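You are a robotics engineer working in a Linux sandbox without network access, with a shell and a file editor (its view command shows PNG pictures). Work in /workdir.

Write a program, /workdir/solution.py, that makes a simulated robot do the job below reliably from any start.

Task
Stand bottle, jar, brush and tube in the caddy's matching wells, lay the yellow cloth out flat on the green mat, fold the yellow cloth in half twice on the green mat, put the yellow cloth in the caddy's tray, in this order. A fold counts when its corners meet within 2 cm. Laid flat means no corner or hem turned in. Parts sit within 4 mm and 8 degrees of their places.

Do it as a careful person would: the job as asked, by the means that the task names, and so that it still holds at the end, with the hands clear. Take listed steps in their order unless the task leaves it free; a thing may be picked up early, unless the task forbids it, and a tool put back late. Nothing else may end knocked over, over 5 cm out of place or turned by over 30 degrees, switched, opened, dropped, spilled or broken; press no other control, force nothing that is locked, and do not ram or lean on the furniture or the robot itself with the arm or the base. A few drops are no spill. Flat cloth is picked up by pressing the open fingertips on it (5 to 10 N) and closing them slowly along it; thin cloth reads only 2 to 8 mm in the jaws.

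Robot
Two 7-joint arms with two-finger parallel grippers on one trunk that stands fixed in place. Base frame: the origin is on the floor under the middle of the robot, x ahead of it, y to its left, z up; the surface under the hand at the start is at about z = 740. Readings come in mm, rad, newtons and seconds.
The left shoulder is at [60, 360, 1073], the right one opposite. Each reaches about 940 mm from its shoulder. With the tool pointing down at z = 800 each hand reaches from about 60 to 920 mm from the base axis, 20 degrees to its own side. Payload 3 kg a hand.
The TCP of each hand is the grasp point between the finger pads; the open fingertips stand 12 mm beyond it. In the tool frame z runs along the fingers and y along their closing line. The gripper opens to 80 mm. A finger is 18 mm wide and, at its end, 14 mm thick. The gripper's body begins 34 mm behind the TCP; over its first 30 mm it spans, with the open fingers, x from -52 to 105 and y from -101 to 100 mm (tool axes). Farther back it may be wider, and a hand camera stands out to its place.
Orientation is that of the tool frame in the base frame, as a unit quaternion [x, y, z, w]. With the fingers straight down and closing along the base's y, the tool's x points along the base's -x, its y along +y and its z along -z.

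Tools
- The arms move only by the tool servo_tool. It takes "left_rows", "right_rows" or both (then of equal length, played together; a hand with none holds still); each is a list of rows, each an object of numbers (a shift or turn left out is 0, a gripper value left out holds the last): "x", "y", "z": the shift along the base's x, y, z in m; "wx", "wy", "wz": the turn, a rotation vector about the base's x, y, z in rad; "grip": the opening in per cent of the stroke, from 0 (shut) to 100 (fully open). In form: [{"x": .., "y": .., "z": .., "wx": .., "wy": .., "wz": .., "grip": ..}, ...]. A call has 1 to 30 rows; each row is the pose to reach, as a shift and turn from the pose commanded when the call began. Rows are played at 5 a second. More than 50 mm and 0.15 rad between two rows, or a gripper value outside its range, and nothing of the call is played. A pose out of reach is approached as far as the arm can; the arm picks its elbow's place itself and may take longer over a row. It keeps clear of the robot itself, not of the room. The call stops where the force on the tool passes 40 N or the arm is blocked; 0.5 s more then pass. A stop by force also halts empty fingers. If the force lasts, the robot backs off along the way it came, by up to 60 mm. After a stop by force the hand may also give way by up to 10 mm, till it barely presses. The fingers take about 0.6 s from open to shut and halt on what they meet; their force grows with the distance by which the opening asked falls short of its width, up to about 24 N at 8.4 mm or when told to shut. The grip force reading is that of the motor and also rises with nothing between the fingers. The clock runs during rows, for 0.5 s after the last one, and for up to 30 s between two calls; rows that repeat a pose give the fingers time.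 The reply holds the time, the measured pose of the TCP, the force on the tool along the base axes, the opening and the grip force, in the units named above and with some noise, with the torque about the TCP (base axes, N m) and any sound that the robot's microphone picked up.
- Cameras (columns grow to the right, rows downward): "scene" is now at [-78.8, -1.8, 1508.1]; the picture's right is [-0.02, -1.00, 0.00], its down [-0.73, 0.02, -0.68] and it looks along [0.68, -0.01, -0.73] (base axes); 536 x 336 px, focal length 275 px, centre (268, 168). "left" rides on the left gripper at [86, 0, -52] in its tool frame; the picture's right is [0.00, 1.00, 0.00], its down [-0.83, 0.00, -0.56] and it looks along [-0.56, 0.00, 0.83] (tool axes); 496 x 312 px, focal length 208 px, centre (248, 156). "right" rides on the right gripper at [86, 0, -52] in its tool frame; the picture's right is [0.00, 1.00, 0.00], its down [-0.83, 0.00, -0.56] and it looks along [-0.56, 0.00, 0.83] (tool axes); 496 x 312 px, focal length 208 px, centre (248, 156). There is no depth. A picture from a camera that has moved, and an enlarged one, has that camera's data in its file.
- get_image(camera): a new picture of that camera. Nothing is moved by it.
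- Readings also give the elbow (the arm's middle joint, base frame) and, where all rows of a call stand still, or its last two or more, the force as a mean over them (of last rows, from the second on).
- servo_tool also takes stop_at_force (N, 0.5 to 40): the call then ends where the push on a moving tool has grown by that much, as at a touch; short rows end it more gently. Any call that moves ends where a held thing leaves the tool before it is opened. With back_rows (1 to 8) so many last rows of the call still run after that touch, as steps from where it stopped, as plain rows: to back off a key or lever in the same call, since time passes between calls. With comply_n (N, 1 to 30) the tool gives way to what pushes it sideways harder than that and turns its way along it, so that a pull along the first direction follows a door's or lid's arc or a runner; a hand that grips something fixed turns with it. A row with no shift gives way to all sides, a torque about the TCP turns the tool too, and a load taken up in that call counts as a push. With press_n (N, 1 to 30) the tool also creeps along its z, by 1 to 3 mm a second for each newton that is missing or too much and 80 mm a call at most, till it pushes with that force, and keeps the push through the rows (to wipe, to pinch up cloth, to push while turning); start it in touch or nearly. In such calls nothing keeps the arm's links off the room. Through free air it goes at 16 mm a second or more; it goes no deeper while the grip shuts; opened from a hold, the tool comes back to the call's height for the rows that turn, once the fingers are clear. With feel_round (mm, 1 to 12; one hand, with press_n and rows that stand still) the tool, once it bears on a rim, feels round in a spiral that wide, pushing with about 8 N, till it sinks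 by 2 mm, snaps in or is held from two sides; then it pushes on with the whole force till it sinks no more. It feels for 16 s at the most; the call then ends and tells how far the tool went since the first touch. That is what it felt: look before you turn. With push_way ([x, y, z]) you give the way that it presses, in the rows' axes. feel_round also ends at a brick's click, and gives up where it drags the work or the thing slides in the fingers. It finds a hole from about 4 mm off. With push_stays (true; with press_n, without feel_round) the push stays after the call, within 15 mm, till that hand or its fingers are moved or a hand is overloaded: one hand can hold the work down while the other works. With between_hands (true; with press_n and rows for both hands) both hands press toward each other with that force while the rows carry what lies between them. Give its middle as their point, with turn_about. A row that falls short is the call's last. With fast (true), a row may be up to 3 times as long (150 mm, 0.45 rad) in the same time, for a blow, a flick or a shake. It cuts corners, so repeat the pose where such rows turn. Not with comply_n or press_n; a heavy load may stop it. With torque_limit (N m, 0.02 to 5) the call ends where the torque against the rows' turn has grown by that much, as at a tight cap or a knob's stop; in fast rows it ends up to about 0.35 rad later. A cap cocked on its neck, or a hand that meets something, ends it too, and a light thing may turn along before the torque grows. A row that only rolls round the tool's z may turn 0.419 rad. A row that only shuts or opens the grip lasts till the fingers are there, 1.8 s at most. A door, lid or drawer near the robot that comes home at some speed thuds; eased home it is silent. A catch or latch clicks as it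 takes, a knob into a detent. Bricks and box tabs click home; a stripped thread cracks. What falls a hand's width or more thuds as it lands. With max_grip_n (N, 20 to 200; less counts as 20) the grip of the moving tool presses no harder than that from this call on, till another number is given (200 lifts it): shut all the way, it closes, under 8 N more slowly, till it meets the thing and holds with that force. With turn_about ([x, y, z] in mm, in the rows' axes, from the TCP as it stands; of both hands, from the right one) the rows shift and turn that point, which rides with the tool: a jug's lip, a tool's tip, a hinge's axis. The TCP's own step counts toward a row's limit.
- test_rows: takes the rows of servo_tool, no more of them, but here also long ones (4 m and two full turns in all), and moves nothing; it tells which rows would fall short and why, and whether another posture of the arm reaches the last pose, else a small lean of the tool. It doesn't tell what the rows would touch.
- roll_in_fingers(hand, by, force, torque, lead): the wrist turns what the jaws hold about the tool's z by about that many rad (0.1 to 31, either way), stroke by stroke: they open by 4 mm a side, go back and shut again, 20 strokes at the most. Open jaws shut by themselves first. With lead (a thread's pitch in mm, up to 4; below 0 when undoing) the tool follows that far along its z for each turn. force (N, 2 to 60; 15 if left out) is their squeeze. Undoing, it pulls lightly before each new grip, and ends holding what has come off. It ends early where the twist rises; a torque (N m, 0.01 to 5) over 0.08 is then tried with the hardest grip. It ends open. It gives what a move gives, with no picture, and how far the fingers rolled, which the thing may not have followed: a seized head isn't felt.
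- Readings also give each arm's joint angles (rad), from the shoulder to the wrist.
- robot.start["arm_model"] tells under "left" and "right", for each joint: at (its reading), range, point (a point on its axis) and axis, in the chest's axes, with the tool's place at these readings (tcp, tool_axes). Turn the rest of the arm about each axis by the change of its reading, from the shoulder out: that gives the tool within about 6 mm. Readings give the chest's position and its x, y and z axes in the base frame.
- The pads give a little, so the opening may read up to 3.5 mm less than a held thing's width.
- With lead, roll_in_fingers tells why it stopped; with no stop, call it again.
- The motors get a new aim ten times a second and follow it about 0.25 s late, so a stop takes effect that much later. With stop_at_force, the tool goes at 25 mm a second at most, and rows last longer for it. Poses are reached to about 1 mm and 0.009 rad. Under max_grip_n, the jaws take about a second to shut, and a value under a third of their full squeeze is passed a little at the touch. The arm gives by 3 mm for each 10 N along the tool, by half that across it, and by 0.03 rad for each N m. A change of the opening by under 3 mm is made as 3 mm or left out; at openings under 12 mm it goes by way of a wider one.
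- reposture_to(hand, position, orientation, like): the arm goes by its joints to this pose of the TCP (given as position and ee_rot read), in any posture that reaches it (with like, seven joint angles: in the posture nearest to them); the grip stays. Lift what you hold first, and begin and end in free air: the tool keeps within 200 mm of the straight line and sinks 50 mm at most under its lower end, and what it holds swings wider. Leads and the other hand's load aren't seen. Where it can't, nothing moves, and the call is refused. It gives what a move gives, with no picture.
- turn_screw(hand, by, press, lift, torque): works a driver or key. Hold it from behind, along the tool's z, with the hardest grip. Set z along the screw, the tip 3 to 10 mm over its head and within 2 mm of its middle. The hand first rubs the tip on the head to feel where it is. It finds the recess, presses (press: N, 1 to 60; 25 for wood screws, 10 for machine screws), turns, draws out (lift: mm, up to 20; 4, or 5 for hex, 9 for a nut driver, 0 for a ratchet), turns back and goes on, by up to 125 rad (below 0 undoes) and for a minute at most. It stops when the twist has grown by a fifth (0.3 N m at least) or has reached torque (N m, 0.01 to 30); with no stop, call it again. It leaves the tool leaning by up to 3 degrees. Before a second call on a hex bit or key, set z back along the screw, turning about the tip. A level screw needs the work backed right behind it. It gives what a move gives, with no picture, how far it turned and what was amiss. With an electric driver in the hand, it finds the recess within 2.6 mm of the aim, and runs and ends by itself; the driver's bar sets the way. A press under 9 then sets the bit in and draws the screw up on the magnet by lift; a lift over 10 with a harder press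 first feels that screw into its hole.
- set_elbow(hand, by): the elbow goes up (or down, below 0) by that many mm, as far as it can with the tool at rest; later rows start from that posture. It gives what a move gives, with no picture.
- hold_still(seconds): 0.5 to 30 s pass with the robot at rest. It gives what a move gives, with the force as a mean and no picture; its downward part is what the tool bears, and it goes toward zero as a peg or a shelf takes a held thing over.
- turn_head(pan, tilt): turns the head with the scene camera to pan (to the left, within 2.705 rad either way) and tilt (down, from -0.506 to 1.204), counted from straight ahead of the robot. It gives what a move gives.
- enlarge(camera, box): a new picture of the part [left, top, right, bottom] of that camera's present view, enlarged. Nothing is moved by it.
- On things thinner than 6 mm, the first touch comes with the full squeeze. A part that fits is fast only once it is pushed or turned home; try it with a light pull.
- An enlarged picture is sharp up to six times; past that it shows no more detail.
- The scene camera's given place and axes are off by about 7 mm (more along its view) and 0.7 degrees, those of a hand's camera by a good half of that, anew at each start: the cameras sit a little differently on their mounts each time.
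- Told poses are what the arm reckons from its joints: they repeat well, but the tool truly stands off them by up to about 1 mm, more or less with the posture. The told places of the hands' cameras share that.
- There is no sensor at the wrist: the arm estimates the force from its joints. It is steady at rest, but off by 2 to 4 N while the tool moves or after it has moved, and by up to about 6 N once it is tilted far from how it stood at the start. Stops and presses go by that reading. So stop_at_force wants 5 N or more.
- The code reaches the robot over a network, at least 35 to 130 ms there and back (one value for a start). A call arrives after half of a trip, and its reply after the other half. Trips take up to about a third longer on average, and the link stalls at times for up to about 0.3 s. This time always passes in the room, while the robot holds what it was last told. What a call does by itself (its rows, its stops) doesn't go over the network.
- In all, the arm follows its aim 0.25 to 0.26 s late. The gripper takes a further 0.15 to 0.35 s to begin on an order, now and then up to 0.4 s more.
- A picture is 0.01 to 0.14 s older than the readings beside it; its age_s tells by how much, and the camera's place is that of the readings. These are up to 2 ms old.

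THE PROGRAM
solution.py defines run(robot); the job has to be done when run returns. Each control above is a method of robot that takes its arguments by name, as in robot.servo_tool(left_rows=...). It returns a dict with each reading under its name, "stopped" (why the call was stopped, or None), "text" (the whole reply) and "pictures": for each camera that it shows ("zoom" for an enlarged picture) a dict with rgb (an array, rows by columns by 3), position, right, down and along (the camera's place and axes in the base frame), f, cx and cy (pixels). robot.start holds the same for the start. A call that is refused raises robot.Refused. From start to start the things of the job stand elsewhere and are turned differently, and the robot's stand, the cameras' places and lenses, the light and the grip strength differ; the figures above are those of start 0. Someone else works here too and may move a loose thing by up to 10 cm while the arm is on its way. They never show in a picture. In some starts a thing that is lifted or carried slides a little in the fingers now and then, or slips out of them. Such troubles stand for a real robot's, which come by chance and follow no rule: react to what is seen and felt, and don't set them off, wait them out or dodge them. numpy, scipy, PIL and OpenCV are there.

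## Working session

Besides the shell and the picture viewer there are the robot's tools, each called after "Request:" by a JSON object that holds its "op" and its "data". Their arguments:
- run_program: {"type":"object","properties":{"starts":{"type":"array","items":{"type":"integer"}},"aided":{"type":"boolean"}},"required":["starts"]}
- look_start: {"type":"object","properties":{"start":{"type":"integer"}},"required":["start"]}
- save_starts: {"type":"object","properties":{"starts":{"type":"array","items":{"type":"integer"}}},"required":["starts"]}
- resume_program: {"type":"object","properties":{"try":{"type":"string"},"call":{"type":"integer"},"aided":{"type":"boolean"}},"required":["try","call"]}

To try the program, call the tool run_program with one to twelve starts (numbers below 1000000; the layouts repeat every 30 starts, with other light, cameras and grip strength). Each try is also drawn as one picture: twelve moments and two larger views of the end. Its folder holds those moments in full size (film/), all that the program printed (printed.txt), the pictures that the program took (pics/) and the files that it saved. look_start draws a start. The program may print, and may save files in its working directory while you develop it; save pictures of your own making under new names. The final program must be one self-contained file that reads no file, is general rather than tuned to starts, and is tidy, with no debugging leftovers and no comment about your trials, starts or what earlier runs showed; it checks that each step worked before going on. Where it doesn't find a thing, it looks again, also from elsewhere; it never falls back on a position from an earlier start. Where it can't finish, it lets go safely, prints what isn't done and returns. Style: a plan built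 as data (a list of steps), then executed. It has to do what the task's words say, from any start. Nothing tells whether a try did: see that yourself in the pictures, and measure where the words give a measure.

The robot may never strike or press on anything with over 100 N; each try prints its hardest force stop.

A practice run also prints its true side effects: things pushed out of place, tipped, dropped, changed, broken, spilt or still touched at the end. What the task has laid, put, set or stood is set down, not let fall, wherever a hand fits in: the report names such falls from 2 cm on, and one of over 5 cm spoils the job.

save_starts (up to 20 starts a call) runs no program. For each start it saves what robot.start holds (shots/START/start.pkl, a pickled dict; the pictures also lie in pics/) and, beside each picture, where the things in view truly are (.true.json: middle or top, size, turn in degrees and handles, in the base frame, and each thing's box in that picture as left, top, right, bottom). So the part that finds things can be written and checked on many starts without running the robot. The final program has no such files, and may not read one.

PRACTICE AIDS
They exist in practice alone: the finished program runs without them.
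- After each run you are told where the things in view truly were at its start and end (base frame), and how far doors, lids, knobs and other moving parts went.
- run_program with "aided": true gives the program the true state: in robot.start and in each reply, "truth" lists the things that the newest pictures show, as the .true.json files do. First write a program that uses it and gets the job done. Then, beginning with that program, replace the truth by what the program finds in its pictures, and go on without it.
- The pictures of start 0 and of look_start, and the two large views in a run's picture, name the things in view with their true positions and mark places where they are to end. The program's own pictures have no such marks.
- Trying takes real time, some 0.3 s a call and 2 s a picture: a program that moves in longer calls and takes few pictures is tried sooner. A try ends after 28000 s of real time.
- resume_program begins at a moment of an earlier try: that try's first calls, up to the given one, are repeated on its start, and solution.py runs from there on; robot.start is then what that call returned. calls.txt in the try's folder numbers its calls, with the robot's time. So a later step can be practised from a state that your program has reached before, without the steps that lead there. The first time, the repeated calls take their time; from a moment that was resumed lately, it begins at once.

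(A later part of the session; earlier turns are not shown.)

```bash
cd /workdir; cat src/20_see.py src/30_items.py
```

```text
# ---------------------------------------------------------------- the things and how they look

# A tone is the middle and the spread of the three figures of View.tones.
GREEN = (-0.95, -0.55, -0.18), (0.8, 0.17, 0.15)
SLATE = (-0.45, -0.06, 0.08), (0.25, 0.04, 0.04)
BLUE = (-1.0, -0.4, 0.48), (0.6, 0.15, 0.13)
MILKY = (-0.4, -0.02, 0.03), (0.4, 0.05, 0.04)
RED = (-1.45, 0.9, 0.02), (0.6, 0.28, 0.15)
BRISTLE = (-1.7, 0.15, -0.1), (0.6, 0.12, 0.12)
AMBER = (-1.4, 0.25, -0.22), (0.45, 0.11, 0.13)
CHARCOAL = (-1.15, -0.03, 0.07), (0.4, 0.05, 0.06)
PALE_BLUE = (-0.75, -0.29, 0.16), (0.45, 0.08, 0.07)
WHITE = (0.1, -0.01, 0.03), (0.3, 0.05, 0.05)

FLOOR, RIM = 4.0, 22.0
TRAY_HALF = 108.5
CADDY_MIDDLE, CADDY_HALF = (0.0, 35.0), (110.0, 145.0)
ROUND = np.linspace(0, 2 * np.pi, 48, endpoint=False)


@dataclass(frozen=True)
class Item:
    """A round thing that stands upright. Heights count from its foot; its well is given in the tray's frame."""
    name: str
    parts: tuple        # (lower height, upper height, radius, tone), from the foot up
    grip_height: float
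    grip_width: tuple
    well: tuple
    well_radius: float

    @property
    def height(self):
        return self.parts[-1][1]

    @property
    def radius(self):
        return max(part[2] for part in self.parts)


BOTTLE = Item("bottle", ((0, 61, 18.0, MILKY), (72, 88, 10.3, BLUE)), 59, (30, 39), (-83.0, 145.0), 21.6)
JAR = Item("jar", ((0, 32, 21.5, AMBER), (32, 43, 22.0, CHARCOAL)), 40, (38, 47), (-19.2, 145.0), 25.7)
BRUSH = Item("brush", ((0, 36, 13.8, RED), (58, 77, 12.0, BRISTLE)), 47, (14, 31), (41.6, 145.0), 17.7)
TUBE = Item("tube", ((0, 56, 10.7, PALE_BLUE), (56, 69, 11.0, WHITE)), 57, (16, 25), (90.6, 145.0), 14.3)
ITEMS = (BOTTLE, JAR, BRUSH, TUBE)


def circle(centre, radius):
    return np.asarray(centre, float) + radius * np.stack([np.cos(ROUND), np.sin(ROUND), 0 * ROUND], -1)[:, :len(centre)]


def best_cell(score):
    """The column and row of the highest score, and that score."""
    row, column = np.unravel_index(np.argmax(score), score.shape)
    return (column, row), float(score[row, column])


def find_mat(view):
    """The frame of the mat, with u along its length to the robot's right, and its half length and width."""
    grid = Grid(Frame(np.array([700.0, 0.0]), 0.0), 800, 2.0)
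    green = ndimage.binary_opening(view.sample(view.likeness(GREEN), grid.points(0)) > 0.1, np.ones((3, 3)))
    patch = largest_patch(ndimage.binary_closing(green, np.ones((5, 5))))
    if patch.sum() * grid.cell ** 2 < 1e5:
        raise Setback("the green mat is not in sight")
    middle, size, degrees = cv2.minAreaRect(np.argwhere(patch)[:, ::-1].astype(np.float32))
    angle = np.radians(degrees) + (np.pi / 2 if size[1] > size[0] else 0)
    return Frame(grid.place(middle), angle % np.pi - np.pi), np.sort(size)[::-1] * grid.cell / 2


def spot_caddy(view, near):
    """Roughly where the caddy's grey floor shows."""
    grid = Grid(Frame(near, 0.0), 750, 5.0)
    cell, _ = best_cell(cv2.blur(view.sample(view.likeness(SLATE), grid.points(FLOOR)), (35, 35)))
    return grid.place(cell)


def rim_lines(view, grid):
    """Thin light lines at the height of the caddy's rims."""
    points = grid.points(RIM)
    light = view.sample(np.ascontiguousarray(view.tones[..., 0]), points)
    lines = cv2.GaussianBlur(light, (0, 0), 0.6 / grid.cell) - cv2.GaussianBlur(light, (0, 0), 2.5 / grid.cell)
    return np.tanh(lines / 0.12) * ndimage.binary_erosion(view.shows(points), iterations=int(3 / grid.cell))


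def caddy_rims():
    side = np.linspace(-TRAY_HALF, TRAY_HALF, 48)
    edges = [np.c_[side, np.full(48, sign * TRAY_HALF)] for sign in (-1, 1)]
    return np.vstack(edges + [edge[:, ::-1] for edge in edges] + [circle(i.well, i.well_radius) for i in ITEMS])


def turned(points, angle):
    return points @ np.array([[np.cos(angle), np.sin(angle)], [-np.sin(angle), np.cos(angle)]])


def line_strength(lines, grid, points):
    cells = (points - grid.steps[0]) / grid.cell
    return ndimage.map_coordinates(lines, [cells[:, 1], cells[:, 0]], order=1).mean()


def climb(score, start, steps):
    simplex = np.vstack([start, start + np.diag(steps)])
    result = optimize.minimize(lambda x: -score(x), start, method="Nelder-Mead",
                               options={"initial_simplex": simplex, "xatol": 0.002, "fatol": 1e-4})
    return result.x, -result.fun


def find_caddy(view, near):
    """The frame of the caddy's tray, with v towards the wells."""
    grid, rims = Grid(Frame(near, 0.0), 400, 1.0), caddy_rims()
    lines = rim_lines(view, grid)
    broad = cv2.resize(cv2.GaussianBlur(np.maximum(lines, 0), (0, 0), 1.5), (267, 267), interpolation=cv2.INTER_AREA)
    broad -= cv2.GaussianBlur(broad, (0, 0), 3)
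    guesses = []
    for angle in np.radians(np.arange(0, 360, 1.5)):
        kernel = np.zeros((141, 141), np.float32)
        cells = np.round(turned(rims, angle) / 3 + 70).astype(int)
        np.add.at(kernel, (cells[:, 1], cells[:, 0]), 1.0)
        cell, score = best_cell(cv2.filter2D(broad, -1, kernel, borderType=cv2.BORDER_CONSTANT))
        guesses.append((score, 3.0 * cell[0] - 399, 3.0 * cell[1] - 399, angle))
    fits = [climb(lambda x: line_strength(lines, grid, turned(rims, x[2]) + x[:2]), np.array(guess[1:]), [1.5, 1.5, 0.01])
            for guess in sorted(guesses)[-6:]]
    (u, v, angle), strength = max(fits, key=lambda fit: fit[1])
    log("caddy", u, v, angle, strength)  #D
    if strength < 0.17:
        raise Setback("the caddy is not in sight")
    return Frame(grid.frame.at(u, v), wrapped(angle))


def find_well(view, item, caddy, standing):
    """The middle of the item's well, from the rims around it that the standing items leave in sight."""
    for other, foot in standing.items():
        view.hide(np.vstack([circle(foot + h * UP, radius + 1) for *ends, radius, _ in other.parts for h in ends]))
    grid = Grid(Frame(caddy.at(*item.well), caddy.angle), 130, 0.5)
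    lines = rim_lines(view, grid)
    rims = caddy_rims() - item.well
    rims = rims[np.linalg.norm(rims, axis=1) < 105]
    shown = view.shows(grid.frame.at(*rims.T[:, None], RIM)).mean()
    start = max((np.array([u, v, 0.0]) for u in range(-8, 9) for v in range(-8, 9)),
                key=lambda x: line_strength(lines, grid, rims + x[:2]))
    fit, strength = climb(lambda x: line_strength(lines, grid, turned(rims, x[2]) + x[:2]), start, [0.5, 0.5, 0.01])
    log("well", item.name, fit, strength, shown)  #D
    if strength < 0.25 * shown:
        raise Setback(f"the well of the {item.name} is not where it was")
    return grid.frame.at(*fit[:2], FLOOR)


def spot_item(view, item, near, half, foot=FLOOR):
    """Where the item's tones show best, each at its height, and how well they fit there."""
    grid = Grid(Frame(near, 0.0), half, 2.0)
    fit = 1.0
    for low, high, radius, tone in item.parts:
        likeness = view.likeness(tone) * (1 - view.hidden)
        if high == item.height:
            disc = cv2.getStructuringElement(cv2.MORPH_ELLIPSE, (2 * int(radius / 2.4) + 1,) * 2).astype(np.float32)
            fit = fit * cv2.filter2D(view.sample(likeness, grid.points(foot + high)), -1, disc / disc.sum())
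        else:
            points = grid.points(foot)
            facing = (view.position - points) * [1, 1, 0]
            facing /= np.linalg.norm(facing, axis=-1, keepdims=True) + 1e-6
            sides = [facing * np.cos(a) + np.cross(UP, facing) * np.sin(a) for a in (-0.7, 0, 0.7)]
            fit = fit * np.mean([view.sample(likeness, points + radius * side + height * UP)
                                 for side in sides for height in np.linspace(low + 5, high - 5, 5)], 0)
    cell, score = best_cell(fit)
    return grid.place(cell, foot), np.sqrt(max(score, 0))


def item_outline(item, foot, eye):
    """Points on the edges that the item shows to the eye, and the way across each edge."""
    facing = heading(eye - foot)
    points, normals = [], []
    for low, high, radius, tone in item.parts:
        graze = np.arccos(min(radius / max(apart(eye, foot), 1.0), 1.0))
        spots = [(facing + side * graze, h) for side in (-1, 1) for h in np.linspace(low + 2, high - 2, (high - low) // 3)]
        if low == 0:
            spots += [(facing + a, 0) for a in np.linspace(-graze, graze, 14)]
        if high == item.height and tone is not BRISTLE:
            spots += [(a, high) for a in ROUND[::2]]
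        normals += [towards(a) for a, _ in spots]
        points += [radius * towards(a) + h * UP for a, h in spots]
    return foot + np.array(points), np.array(normals)


def fit_item(view, item, foot):
    """The item's foot, to a fraction of a millimetre, from a guess that is right to a few."""
    points, normals = item_outline(item, foot, view.position)
    span = max(0.8, 1.1 * np.linalg.norm(view.position - foot) / view.focal)
    grid = Grid(Frame(np.zeros(2), 0.0), 6, 0.4)
    shifts = grid.points(-TABLE).reshape(-1, 1, 3)
    inner, outer = (view.sample(view.tones, points + shifts + side * span * normals) for side in (-1, 1))
    contrast = np.sqrt(np.linalg.norm((inner - outer) * [1, 2, 2], axis=-1)) * view.shows(points + shifts)
    cell, _ = best_cell(ndimage.gaussian_filter(contrast.mean(1).reshape(len(grid.steps), -1), 1.0))
    return foot + grid.place(cell, -TABLE)


# ---------------------------------------------------------------- the workplace

def hand_points(p, opening):
    """Points on the gripper's body, camera and fingers in a pose."""
    bar = [(x, y) for x in (-32, 0, 32) for y in np.linspace(-101, 101, 15)]
    stalk = [(x, y) for x in np.linspace(-52, 105, 13) for y in (-22, 0, 22)]
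    body = [(x, y, z) for x, y in bar + stalk for z in (-34, -49, -64, -85)]
    fingers = [(x, side * (opening / 2 + y), z) for x in (-9, 9) for side in (-1, 1)
               for y, z in ((0, FINGERTIP), (14, FINGERTIP), (17, -10), (24, -30))]
    return p[:3] + rotation(p).apply(body), p[:3] + rotation(p).apply(fingers)


def clearance(points, standing):
    """How far the points keep from the items, given as {item: foot}."""
    gaps = [np.maximum(np.linalg.norm(points[:, :2] - foot[:2], axis=1) - radius - 0.5,
                       points[:, 2] - foot[2] - min(high + 8, item.height)).min()
            for item, foot in standing.items() for _, high, radius, _ in item.parts]
    return min(gaps, default=np.inf)


def arm_balls(hand, p):
    """Balls, as middles and radii, that fill the gripper, the wrist and the forearm's end in a pose."""
    wrist = p[:3] - np.outer([110, 160, 210, 260], rotation(p).apply(UP))
    forearm = wrist[2] - np.outer([88, 170], towards(bearing(hand, p))) + np.outer([0, 40], UP)
    gripper = np.vstack(hand_points(p, STROKE))
    return np.vstack([wrist, forearm, gripper]), np.r_[[58] * 4, [85] * 2, [4] * len(gripper)]


def gap_between(poses):
    (lefts, left_radii), (rights, right_radii) = (arm_balls(hand, poses[hand]) for hand in HANDS)
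    return (np.linalg.norm(lefts[:, None] - rights, axis=2) - left_radii[:, None] - right_radii).min()


def parting(p, other):
    """The shift that gives a hand room from the other one, where that is close."""
    return np.clip(240 - apart(p, other), 0, 60) * unit(level(p[:3] - other[:3], 0))


class Bench:
    """The robot at its table, with what it has last seen there."""

    def __init__(self, robot):
        self.arms = Arms(robot)
        self.cameras = Cameras(self.arms)
        self.mat = self.mat_half = self.caddy = None
        self.standing = {}

    def park(self, *hands):
        """Takes the open hands aside; one by one where they cannot go together."""
        for group in (hands, *zip(hands), *zip(hands)):
            with suppress(Setback):
                self._withdraw([hand for hand in group if not self._is_parked(hand)])
        if not all(map(self._is_parked, hands)):
            raise Setback("an arm cannot be taken aside")
        for hand in hands:
            self.arms.unwind(hand)

    def _is_parked(self, hand):
        return np.linalg.norm(self.arms.position(hand) - PARKING[hand]) < 20

    def _withdraw(self, hands):
        paths = {}
        for hand in hands:
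            start = self.arms.pose(hand)
            parted = shifted(start, parting(start, self.arms.position(OTHER[hand])) + max(TABLE + 70 - start[2], 0) * UP)
            raised = shifted(parted, max(TABLE + 150 - parted[2], 0) * UP)
            paths[hand] = [reaching(hand, parted), reaching(hand, raised), pose(PARKING[hand], 0.0)]
        if paths:
            self.arms.move(paths, opening=dict.fromkeys(paths, STROKE))

    def travel(self, targets, openings=None):
        """Takes empty hands to their poses, over all that stands on the table."""
        paths = {}
        for hand, target in targets.items():
            start, end = self.arms.pose(hand), target.copy()
            if apart(start, end) > 60 or abs(start[5] - end[5]) > 0.5:
                end = shifted(end, parting(end, targets[OTHER[hand]])) if OTHER[hand] in targets else end
                start[2], end[2] = max(start[2], TABLE + 120), max(end[2], TABLE + 120)
            else:
                start[2] = max(start[2], min(end[2], TABLE + 60))
            paths[hand] = [start, end, target]
        self.arms.move(paths, opening=openings or dict.fromkeys(targets, STROKE), dwell=1)

    def room(self, p, opening):
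        """How far a hand in this pose keeps from the caddy's rims and the items."""
        points = np.vstack(hand_points(p, opening))
        outside = (np.abs(self.caddy.local(points) - CADDY_MIDDLE) - CADDY_HALF).max(1)
        inside = TRAY_HALF - 3 - np.abs(self.caddy.local(points)).max(1)
        return min(clearance(points, self.standing), np.max([outside, inside, points[:, 2] - TABLE - RIM], 0).min())

    def nearest_yaw(self, hand, point, yaw, period=2 * np.pi):
        choices = yaw_choices(hand, point, yaw, period)
        if not choices:
            raise Setback(f"the {hand} wrist cannot turn that far")
        return min(choices, key=lambda y: abs(y - self.arms.yaw[hand]))

    def look_round(self):
        """Finds the mat and the caddy, first from the head and then from the hands."""
        self.park(*HANDS)
        for pan in (None, -0.4, 0.4, 0.0):
            if pan is not None:
                self.arms.robot.turn_head(pan=pan, tilt=0.8)
            scene = self.cameras.look("scene")
            try:
                self.mat, self.mat_half = find_mat(scene)
                break
            except Setback:
                continue
        else:
            raise Setback("the green mat is not in sight")
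        self._calibrate(RIGHT, self.mat.at(-50, -150, 360), self.mat.angle + np.pi / 2)
        self.survey_mat()
        self.park(RIGHT)
        near = spot_caddy(scene, self.mat.origin)
        self._calibrate(LEFT, level(near, TABLE + 270) - 50 * self.mat.u, self.mat.angle)
        self.caddy = find_caddy(self.cameras.look(LEFT), near)

    def _calibrate(self, hand, point, yaw):
        for turn in (0.0, 0.6, -0.6, 1.2):
            self.travel({hand: pose(point, yaw + turn)})
            try:
                return self.cameras.calibrate(hand)
            except Setback:
                continue
        raise Setback(f"the {hand} camera does not show the finger pads clearly")

    def survey_mat(self):
        self.travel({RIGHT: pose(self.mat.at(-50, -150, 360), self.mat.angle + np.pi / 2)})
        self.mat, self.mat_half = find_mat(self.cameras.look(RIGHT))
        log("mat", self.mat.origin, np.degrees(self.mat.angle), self.mat_half)  #D

    def survey_caddy(self):
        """Finds the caddy and all items anew; looks from further sides while one of them is missing."""
        found = {}
        for turn in (0.0, -np.pi / 2, np.pi / 2, -np.pi):
            yaw = self.nearest_yaw(LEFT, self.caddy.origin, self.caddy.angle + turn)
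            self.travel({LEFT: pose(self.caddy.at(0, 35, 260) - 70 * towards(yaw), yaw)})
            view = self.cameras.look(LEFT)
            try:
                self.caddy = find_caddy(view, self.caddy.origin)
            except Setback:
                continue
            for item in ITEMS:
                foot, score = spot_item(view, item, self.caddy.origin, 300)
                log(" spot", item.name, self.caddy.local(foot), score)  #D
                if score > max(0.33, found.get(item, (None, 0))[1]):
                    found[item] = foot, score
            if len(found) == len(ITEMS):
                break
        self.standing = {item: foot for item, (foot, _) in found.items()}


# ---------------------------------------------------------------- standing the items in their wells

class Stowing:
    """Moves the items from where they stand into their wells, with the left hand."""

    def __init__(self, bench):
        self.bench, self.arms, self.cameras = bench, bench.arms, bench.cameras

    def well_of(self, item):
        return self.bench.caddy.at(*item.well, FLOOR)

    def stand(self, item):
        self.bench.survey_caddy()
        if item not in self.bench.standing:
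            raise Setback(f"the {item.name} is not seen standing anywhere")
        others = {other: foot for other, foot in self.bench.standing.items() if other is not item}
        foot = self.bench.standing[item]
        if apart(foot, self.well_of(item)) > 9:
            attitude = self._attitude(item, foot, others)
            foot = self._inspect(item, foot, attitude)
            self._pick(item, foot, attitude)
            self._carry(item, foot, attitude, others)
            self._seat(item, attitude, others)

    def check(self, item):
        self.bench.survey_caddy()
        if item not in self.bench.standing or apart(self.bench.standing[item], self.well_of(item)) > 9:
            raise Setback(f"the {item.name} does not stand in its well")

    @staticmethod
    def _opening(item):
        return 2 * item.radius + 20

    @staticmethod
    def _grip(item, foot, attitude):
        return np.r_[foot + item.grip_height * UP, attitude]

    def _attitude(self, item, foot, others):
        """The turn and lean of the hand that keep it clear of the other items, at both ends of the way."""
        well = self.well_of(item)
        ranked = []
        for yaw in yaw_choices(LEFT, well, self.bench.caddy.angle, np.pi / 12):
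            for lean in (0.0, 0.26, -0.26, 0.45, -0.45):
                attitude = pose(well, yaw, lean, yaw)[3:]
                gaps = []
                for place in (foot, well):
                    body, fingers = hand_points(self._grip(item, place, attitude), self._opening(item))
                    gaps += [clearance(np.vstack([body, fingers]), others), body[:, 2].min() - TABLE - RIM,
                             clearance(body, {item: place}) + 8]
                if within_reach(LEFT, self._grip(item, foot, attitude)):
                    ranked.append((min(*gaps, 10) - 4 * abs(lean) - 0.7 * abs(yaw - self.bench.caddy.angle), attitude))
        if not ranked or max(rank for rank, _ in ranked) < -1:
            raise Setback(f"there is no room to grip the {item.name}")
        log("attitude", item.name, *max(ranked, key=lambda entry: entry[0]))  #D
        return max(ranked, key=lambda entry: entry[0])[1]

    def _inspect(self, item, near, attitude):
        """Hovers over the item and measures its place; follows it if it has been moved."""
        for _ in range(3):
            self.bench.travel({LEFT: np.r_[level(near, TABLE + 122), attitude]})
            view = self.cameras.look(LEFT)
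            foot, score = spot_item(view, item, near, 130)
            log(" hover", item.name, foot - near, score)  #D
            if score < 0.3 or apart(foot, near) > 15:
                raise Setback(f"the {item.name} is no longer where it stood")
            foot = fit_item(view, item, foot)
            log(" fit", foot, true(item.name))  #D
            return foot

    def _pick(self, item, foot, attitude):
        grip = self._grip(item, foot, attitude)
        self.arms.move({LEFT: [np.r_[level(foot, TABLE + 122), attitude], grip]}, step=25,
                       opening={LEFT: self._opening(item)})
        self.arms.jaws({LEFT: [0, 0]})
        log(" grip", self.arms.width(LEFT), self.arms.squeeze(LEFT))  #D
        if not item.grip_width[0] < self.arms.width(LEFT) < item.grip_width[1]:
            raise Setback(f"the jaws did not close on the {item.name}")

    def _carry(self, item, foot, attitude, others):
        """Carries the item just over the rims, round the others where they are in the way."""
        start, end = (level(place, TABLE + RIM + 7) for place in (foot, self.well_of(item)))
        body, fingers = hand_points(self._grip(item, start, attitude), 2 * item.radius)
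        load = np.vstack([body[::4], fingers, circle(start, item.radius)]) - start

        def is_free(way):
            places = [a + t * (b - a) for a, b in zip(way, way[1:]) for t in np.linspace(0, 1, 16)]
            return clearance(np.vstack([load + place for place in places]), others) > 7

        detours = [level(self.bench.caddy.at(u, v), start[2]) for u in range(-90, 91, 15) for v in range(-60, 106, 15)]
        ways = [[start, end]] + [[start, via, end] for via in sorted(detours, key=lambda p: apart(start, p) + apart(p, end))]
        way = next(filter(is_free, ways), [start + 75 * UP, end + 75 * UP, end])
        log(" way", np.array(way))  #D
        self.arms.move({LEFT: [self._grip(item, place, attitude) for place in way]}, step=25, gently=True)

    def _seat(self, item, attitude, others):
        view = self.cameras.look(LEFT)
        log(" carried", self.arms.position(LEFT), true(item.name))  #D
        well = find_well(view, item, self.bench.caddy, {**others, item: self.arms.position(LEFT) - item.grip_height * UP})
        self.arms.move({LEFT: self._grip(item, level(well, TABLE + RIM + 5), attitude)}, step=15)
        stop = self.arms.move({LEFT: self._grip(item, well - 4 * UP, attitude)}, step=5, stop_at_force=6, may_stop=True)
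        log(" down", self.arms.position(LEFT)[2] - TABLE - FLOOR - item.grip_height, self.arms.force(LEFT), stop)  #D
        self.arms.jaws({LEFT: self.arms.width(LEFT) + 16})
        self.arms.move({LEFT: np.r_[level(well, TABLE + 122), attitude]}, step=25)
```

```bash
cd /workdir; cat src/40_shape.py src/50_hold.py
```

```text
# ---------------------------------------------------------------- the cloth's outline

SIDE = 292.0
HEM_INSET = 4.0
SIDEWAYS = {LEFT: -1.0, RIGHT: 1.0}


def across(direction):
    return np.cross(UP, direction)


@dataclass
class Pinch:
    """Where the jaws close on the cloth, the way out of it from there, and how the hand stands for that."""
    point: np.ndarray
    outward: np.ndarray
    opening: float
    yaw: float
    lean: float = 0.0

    def pose(self, height, point=None):
        return pose(level(self.point if point is None else point, TABLE + height), self.yaw, self.lean, self.yaw)


@dataclass(frozen=True)
class Grasp:
    """How both hands take the corners of an edge. The slant turns their pleats from along the edge out of it."""
    slant: float
    inset: tuple        # from the side and from the edge
    opening: float
    leans: tuple        # of the left and the right hand, apart

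    def pinch(self, hand, edge, corner, deeper=0.0):
        """The edge is a frame with u from the left corner to the right one. The hand's camera stands outside."""
        sideways = SIDEWAYS[hand] * edge.u
        inset = np.add(self.inset, [deeper * np.tan(self.slant), deeper])
        outward = np.sin(self.slant) * sideways - np.cos(self.slant) * edge.v
        yaw = heading(np.sin(self.slant) * edge.v - np.cos(self.slant) * sideways)
        point = corner - inset[0] * sideways + inset[1] * edge.v
        return Pinch(point, outward, self.opening + deeper, yaw, self.leans[HANDS.index(hand)])


class Silhouette:
    """The yellow cloth as one picture shows it, redrawn on the table."""

    def __init__(self, view, near, half=520, cell=1.0, height=2.0):
        self.grid, self.height = Grid(Frame(near, 0.0), half, cell), height
        points = self.grid.points(height)
        red, blue = view.tones[..., 1], view.tones[..., 2]
        yellow = view.sample(np.where(red < 0.55, red - blue, 0) * (1 - view.hidden), points) > 0.6
        self.mask = ndimage.binary_fill_holes(largest_patch(ndimage.binary_opening(yellow, np.ones((3, 3)))))
        self.area = self.mask.sum() * cell ** 2
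        if self.area < 400:
            raise Setback("the cloth is not in sight")
        contours, _ = cv2.findContours(self.mask.astype(np.uint8), cv2.RETR_EXTERNAL, cv2.CHAIN_APPROX_NONE)
        cells = max(contours, key=len)[:, 0]
        self.outline = self.grid.place(cells, height)
        self.is_border = ndimage.binary_erosion(view.shows(points), iterations=4)[cells[:, 1], cells[:, 0]]
        self.inside = points[self.mask]
        self.middle = self.inside.mean(0)

    def covers(self, points):
        cells = (self.grid.frame.local(points) - self.grid.steps[0]) / self.grid.cell
        return ndimage.map_coordinates(self.mask, [cells[..., 1], cells[..., 0]], order=0)

    def tip(self, direction):
        """The point of the outline that lies farthest that way."""
        index = np.argmax(self.outline @ direction)
        if not self.is_border[index]:
            raise Setback("the end of the cloth is out of sight")
        return self.outline[index]

    def corner(self, outward, sideways):
        """Where the two edges that face these ways meet, from their last centimetres."""
        tip = self.tip(outward + sideways)
        along, aside = (self.outline - tip) @ outward, (self.outline - tip) @ sideways
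        front = along[(aside < -6) & (aside > -36) & (along > -25) & self.is_border]
        side = aside[(along < -6) & (along > -36) & (aside > -25) & self.is_border]
        if min(len(front), len(side)) < 5:
            raise Setback("a corner of the cloth is out of shape")
        return tip + np.percentile(front, 60) * outward + np.percentile(side, 60) * sideways

    def sharpness(self, points):
        """How much of the ground around each point is bare: a half on an edge, three quarters on a corner."""
        disc = np.vstack([circle(np.zeros(3), radius) for radius in (8, 16, 24, 32)])
        return 1 - self.covers(points[:, None] + disc).mean(1)

    def hem_pinches(self, opening=42.0, offset=66.0):
        """Pinches on the outline at some way from its tips; first those by sharp tips near the right arm."""
        sharpness = ndimage.gaussian_filter1d(self.sharpness(self.outline), 2, mode="wrap")
        peaks = sharpness == ndimage.maximum_filter1d(sharpness, int(60 / self.grid.cell), mode="wrap")
        ranked = []
        for index in np.flatnonzero(peaks):
            for way in (1, -1):
                onward = np.roll(self.outline, -index, 0)[::way]
                stretch = onward[:1 + np.argmax(np.linalg.norm(onward - self.outline[index], axis=1) > offset)]
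                ring = circle(stretch[-1], 22)
                if len(stretch) > 20 and 0.2 < self.covers(ring).mean() < 0.8:
                    outward = unit(stretch[-1] - ring[self.covers(ring)].mean(0))
                    bend = np.abs((stretch - stretch[0]) @ across(unit(stretch[-1] - stretch[0]))).max()
                    pinch = Pinch(stretch[-1] - HEM_INSET * outward, outward, opening, heading(outward) % np.pi - np.pi / 2)
                    ranked.append((sharpness[index] - bend / 150 - apart(pinch.point, SHOULDER[RIGHT]) / 1500, pinch))
        return [pinch for _, pinch in sorted(ranked, key=lambda entry: -entry[0])]

    def inner_pinches(self, opening=42.0):
        """Pinches well within the outline, in all directions; first those near the right arm."""
        depth = ndimage.distance_transform_edt(self.mask)[self.mask] * self.grid.cell
        points = self.inside[depth > min(25, depth.max() - 5)]
        points = points[np.argsort(np.linalg.norm(points - SHOULDER[RIGHT], axis=1))[::len(points) // 6 + 1]]
        return [Pinch(point, across(towards(yaw)), opening, yaw)
                for point in points for yaw in bearing(RIGHT, point) + np.array([0.0, 0.8, -0.8, 1.6])]

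    def corner_pinch(self, tip, opening, overlap):
        """A pinch astride the tip, as near to it as each finger finds so much cloth to stand on."""
        outward = unit(tip - self.inside[np.linalg.norm(self.inside - tip, axis=1) < 55].mean(0))
        sideways = np.arange(-45.0, 46.0)
        for depth in np.arange(20, opening / 2 + overlap + 16):
            chord = sideways[self.covers(tip - depth * outward + sideways[:, None] * across(outward))]
            if len(chord) >= opening + 2 * overlap:
                break
        middle = np.clip(chord.mean(), -8, 8) if len(chord) else 0.0
        return Pinch(tip - depth * outward + middle * across(outward), outward, opening, heading(-outward))

    def quadrilateral(self):
        """The corners, counterclockwise, in which four straight lines along the outline meet."""
        outline = self.outline[:, :2]
        corners = cv2.boxPoints(cv2.minAreaRect(outline.astype(np.float32))).astype(float)
        corners = corners[np.argsort([heading(corner - self.middle[:2]) for corner in corners])]
        for reach in (30, 10):
            lines = []
            for a, b in zip(corners, np.roll(corners, -1, 0)):
                along, off = turned(outline - a, -heading(b - a)).T
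                near = outline[(np.abs(along / apart(a, b) - 0.5) < 0.36) & (np.abs(off) < reach)]
                if len(near) < 20:
                    raise Setback("the cloth has no four straight edges")
                dx, dy, x, y = cv2.fitLine(near.astype(np.float32), cv2.DIST_HUBER, 0, 0.01, 0.01).ravel()
                lines.append(np.cross([x, y, 1], [x + dx, y + dy, 1]))
            meetings = np.cross(np.roll(lines, 1, 0), lines)
            corners = meetings[:, :2] / meetings[:, 2:]
        return np.c_[corners, np.full(4, TABLE + self.height)]

    def strays(self, corners):
        """How far the outline strays from the quadrilateral."""
        polygon = corners[:, :2].astype(np.float32)
        return max(abs(cv2.pointPolygonTest(polygon, (float(x), float(y)), True)) for x, y, _ in self.outline[::3])

    def gaps(self, corners):
        """How far the outline stays from each corner."""
        return np.linalg.norm(self.outline - corners[:, None], axis=2).min(1)


# ---------------------------------------------------------------- holding the cloth

AHEAD, LEFTWARD = towards(0.0), towards(np.pi / 2)
PRESS = 10.0
SINGLE_PLEAT = 2.8
ASTRIDE = Grasp(np.pi / 4, (21.5, 21.5), 40.0, (0.12, 0.12))
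CURTAIN = replace(ASTRIDE, slant=0.58)
LONG_CREASE = Grasp(0.0, (16.0, 0.0), 50.0, (0.0, 0.0))
SHORT_CREASE = Grasp(0.0, (19.0, 0.0), 60.0, (0.1, 0.32))


def edge_between(corners):
    return Frame(corners[LEFT], heading(corners[RIGHT] - corners[LEFT]))


def abreast(frame, span, profile):
    """Ways for both hands, on either side of the frame's origin, through (v, height) pairs."""
    return {hand: [frame.at(SIDEWAYS[hand] * span / 2, v, height) for v, height in profile] for hand in HANDS}


def arc(start, end, height):
    """Stations from one frame to another."""
    turn = wrapped(end.angle - start.angle)
    return [(Frame(start.origin + t * (end.origin - start.origin), start.angle + t * turn), height)
            for t in np.linspace(0, 1, 7)]


class Holding:
    """Pinches the cloth up from the table, carries it and lets it go."""

    def __init__(self, bench):
        self.bench, self.arms, self.cameras = bench, bench.arms, bench.cameras
        self.held = {}

    def look(self, hand, near, half, cell=1.0):
        view = self.cameras.look(hand)
        true_cloth(self.bench.mat, sys._getframe(1).f_code.co_name.strip("<>"))  #D
        return Silhouette(view, near, half, cell)

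    def fitted(self, hand, pinch, beside=None):
        """The pinch, turned and leant as little as it takes to reach it and to keep clear of all; or None."""
        changes = [(askew, lean) for askew in (0.0, 0.25, -0.25, 0.5, -0.5)
                   for lean in (pinch.lean, 0.0, 0.12, -0.12, 0.24, -0.24, 0.33, -0.36, -0.5)]
        for askew, lean in sorted(changes, key=lambda change: 1.5 * abs(change[0]) + abs(change[1] - pinch.lean)):
            for yaw in yaw_choices(hand, pinch.point, pinch.yaw + askew):
                choice = replace(pinch, yaw=yaw, lean=lean)
                if within_reach(hand, choice.pose(14), 4) and self.bench.room(choice.pose(14), pinch.opening) > 8 and (
                        beside is None or min(gap_between({hand: choice.pose(h), OTHER[hand]: beside}) for h in (14, 62)) > 10):
                    return choice
        return None

    def pinch(self, pinches):
        """Presses the open fingertips on the cloth and closes them along it. Gives the hands that caught nothing."""
        openings = {hand: p.opening for hand, p in pinches.items()}
        self.arms.move({hand: p.pose(42) for hand, p in pinches.items()}, step=20, opening=openings)
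        self.arms.move({hand: p.pose(22) for hand, p in pinches.items()}, step=5, stop_at_force=15, may_stop=True)
        self.arms.jaws({hand: [opening] * 6 for hand, opening in openings.items()}, press_n=PRESS)
        zs = [self.arms.height(hand) for hand in pinches]  #D
        self.arms.jaws({hand: [0, 0] for hand in pinches}, press_n=PRESS, max_grip_n=20)
        self.arms.shift(pinches, 10 * UP, step=5, may_stop=True)
        self.arms.jaws({hand: [0, 0] for hand in pinches}, max_grip_n=200)
        self.cameras.look("scene"); true_cloth(self.bench.mat, "pinched")  #D
        for z, (hand, p) in zip(zs, pinches.items()): log(" pinch", hand, self.arms.readings["time"], self.bench.mat.local(p.point), p.opening, "lean", p.lean, "z", z, "w", self.arms.width(hand), self.arms.squeeze(hand), "OK" if self.arms.holds(hand) else "MISS")  #D
        self.held.update({hand: p for hand, p in pinches.items() if self.arms.holds(hand)})
        return [hand for hand in pinches if hand not in self.held]

    def take_tip(self, hand, near, direction):
        """Pinches astride the tip that points that way, further in after each miss."""
        pinch = Pinch(near, direction, STROKE, heading(-direction))
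        for attempt in range(3):
            for height, half in ((150, 200), (70, 90))[min(attempt, 1):]:
                self.bench.travel({hand: reaching(hand, pinch.pose(height))})
                cloth = self.look(hand, pinch.point, half)
                pinch = cloth.corner_pinch(cloth.tip(direction), 40 + 6 * attempt, 10 + 3 * attempt)
                log(" tip", self.bench.mat.local(pinch.point), round(np.degrees(heading(pinch.outward))), round(apart(pinch.point, self.arms.position(OTHER[hand]))))  #D
                pinch = self.fitted(hand, pinch, beside=self.arms.pose(OTHER[hand]))
                if pinch is None:
                    raise Setback("a tip of the cloth lies out of reach")
            if not self.pinch({hand: pinch}):
                return
        raise Setback("a tip of the cloth could not be pinched up")

    def fitted_together(self, pinches):
        pinches = dict(pinches)
        for hand in pinches:
            beside = pinches[OTHER[hand]].pose(14) if OTHER[hand] in pinches else self.arms.pose(OTHER[hand])
            pinches[hand] = self.fitted(hand, pinches[hand], beside)
            if pinches[hand] is None:
                raise Setback("the cloth lies out of reach")
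        return pinches

    def take(self, pinches, height, aim):
        """Hovers over the pinches, aims each of them anew from its picture and pinches; again after a miss."""
        for attempt in range(4):
            hovering = {hand: reaching(hand, p.pose(height)) for hand, p in self.fitted_together(pinches).items()}
            self.bench.travel(hovering, dict.fromkeys(pinches, 60))
            aimed = {hand: aim(hand, p, attempt) for hand, p in pinches.items()}
            if any(apart(aimed[hand].point, pinches[hand].point) > 35 for hand in aimed):
                raise Setback("the cloth is no longer where it lay")
            pinches = {hand: aimed[hand] for hand in self.pinch(self.fitted_together(aimed))}
            if not pinches:
                return
        raise Setback("the cloth could not be pinched up")

    def take_edge(self, corners):
        """Pinches astride both corners of an edge."""
        edge = edge_between(corners)

        def aim(hand, pinch, attempt):
            corner = self.look(hand, pinch.point + 30 * pinch.outward, 70, 0.5).corner(-edge.v, SIDEWAYS[hand] * edge.u)
            return ASTRIDE.pinch(hand, edge, corner, 3 * attempt)

        self.take({hand: ASTRIDE.pinch(hand, edge, corner) for hand, corner in corners.items()}, 62, aim)

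    def holding_pose(self, hand, point):
        return reaching(hand, self.held[hand].pose(point[2] - TABLE, point))

    def carry(self, ways, step=40.0):
        """Leads the holding hands through points."""
        self.arms.move({hand: [self.holding_pose(hand, point) for point in way] for hand, way in ways.items()},
                       step=step, gently=True)
        self.check_hold()

    def check_hold(self):
        if not all(self.arms.holds(hand) for hand in self.held):
            raise Setback("the cloth slipped out of the fingers")

    def lead(self, stations, span, step=35.0, grasp=CURTAIN):
        """Leads the edge that both hands hold through stations: each a frame at the edge's middle and a height."""
        paths = {hand: [] for hand in HANDS}
        for edge, height in stations:
            for hand, (point,) in abreast(edge, span, [(0, height)]).items():
                held, aim = self.held[hand], grasp.pinch(hand, edge, point)
                held.yaw, held.lean, held.outward = held.yaw + wrapped(aim.yaw - held.yaw), aim.lean, aim.outward
                paths[hand].append(self.holding_pose(hand, point))
        self.arms.move(paths, step=step, gently=True)
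        self.check_hold()

    def held_edge(self):
        """The frame at the middle between the hands."""
        ends = {hand: self.arms.position(hand) for hand in HANDS}
        return Frame((ends[LEFT] + ends[RIGHT]) / 2, edge_between(ends).angle)

    def swing_round(self, frame):
        """Lifts the edge that both hands hold and swings it round till it lies along the frame's u."""
        edge = self.held_edge()
        self.lead(arc(Frame(edge.at(0, 50), edge.angle), frame, 300), np.clip(self.arms.span(), 185, 220))

    def stretch(self, most):
        """Draws the right hand away from the left till the cloth is taut, and gives their distance."""
        away = unit(level(self.arms.position(RIGHT) - self.arms.position(LEFT), 0))
        farthest = reaching(RIGHT, shifted(self.arms.pose(RIGHT), (most - self.arms.span()) * away))
        self.arms.move({RIGHT: farthest}, step=5, stop_at_force=6, may_stop=True)
        log(" stretch", self.arms.readings["time"], self.arms.span())  #D
        self.check_hold()
        return self.arms.span()

    def flick(self, ways):
        """Goes through the points row by row, quickly and without turning the hands, so that the cloth swings."""
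        samples = {}
        for hand, way in ways.items():
            farthest = max(way, key=lambda point: apart(point, SHOULDER[hand]))
            samples[hand] = [np.r_[point, self.holding_pose(hand, farthest)[3:]] for point in way]
        self.arms.move({hand: poses[0] for hand, poses in samples.items()}, step=25, gently=True)
        self.arms.rest(2.0)
        self.cameras.look("scene"); true_cloth(self.bench.mat, "preflick"); swing_test(self, samples)  #D
        self.arms.follow(samples, fast=True)
        self.check_hold()

    def unpinch(self, press=6.0):
        """Sets the fingertips down and spreads the pleats out flat again, outwards, as the jaws open."""
        self.arms.jaws({hand: [0] * 6 for hand in self.held}, press_n=press)
        self.cameras.look("scene"); true_cloth(self.bench.mat, "landed")  #D
        rows = {hand: [dict(zip("xyz", map(float, (width - 4) / 2000 * p.outward)), grip=float(100 * width / STROKE))
                       for width in np.linspace(13, p.opening + 4, 8)] for hand, p in self.held.items()}
        self.arms.play(rows, press_n=press)
        self.arms.shift(self.held, 45 * UP, step=15)
        self.held = {}

    def wipe_off(self, direction):
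        """Opens the jaws and goes on, so that the rear finger lays the pleat over."""
        for way, rise, opening in ((6, 0, 16), (12, 2, 40), (24, 8, 40)):
            ends = {hand: self.arms.position(hand) + way * direction + rise * UP for hand in self.held}
            self.arms.move({hand: self.holding_pose(hand, end) for hand, end in ends.items()},
                           step=8, opening=dict.fromkeys(ends, opening))
        self.arms.shift(self.held, 45 * UP, step=15)
        self.held = {}

    def release(self, *hands):
        self.arms.jaws(dict.fromkeys(hands, 60))
        self.held = {hand: pinch for hand, pinch in self.held.items() if hand not in hands}

    def let_go(self):
        """Puts down on the mat what the hands still hold, and takes them aside."""
        self.held = {hand: pinch for hand, pinch in self.held.items() if self.arms.holds(hand)}
        self.bench.park(*(hand for hand in HANDS if hand not in self.held))
        if self.held:
            with suppress(Setback):
                if max(map(self.arms.height, self.held)) > 120:
                    self._bring_over_mat()
            with suppress(Setback):
                self.arms.shift(self.held, (min(map(self.arms.height, self.held)) - 30) * -UP, step=5, stop_at_force=10)
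            self.release(*self.held)
            self.bench.park(*HANDS)

    def _bring_over_mat(self):
        lane = Frame(self.bench.mat.at(-150, 0), self.bench.mat.angle)
        if len(self.held) == 1:
            (hand,) = self.held
            self.carry({hand: [level(self.arms.position(hand), TABLE + 380), lane.at(0, 40, 380), lane.at(0, -60, 100)]})
        else:
            self.swing_round(Frame(lane.at(0, 80), lane.angle))
            self.carry(abreast(lane, self.arms.span(), [(-100, 60)]))
```

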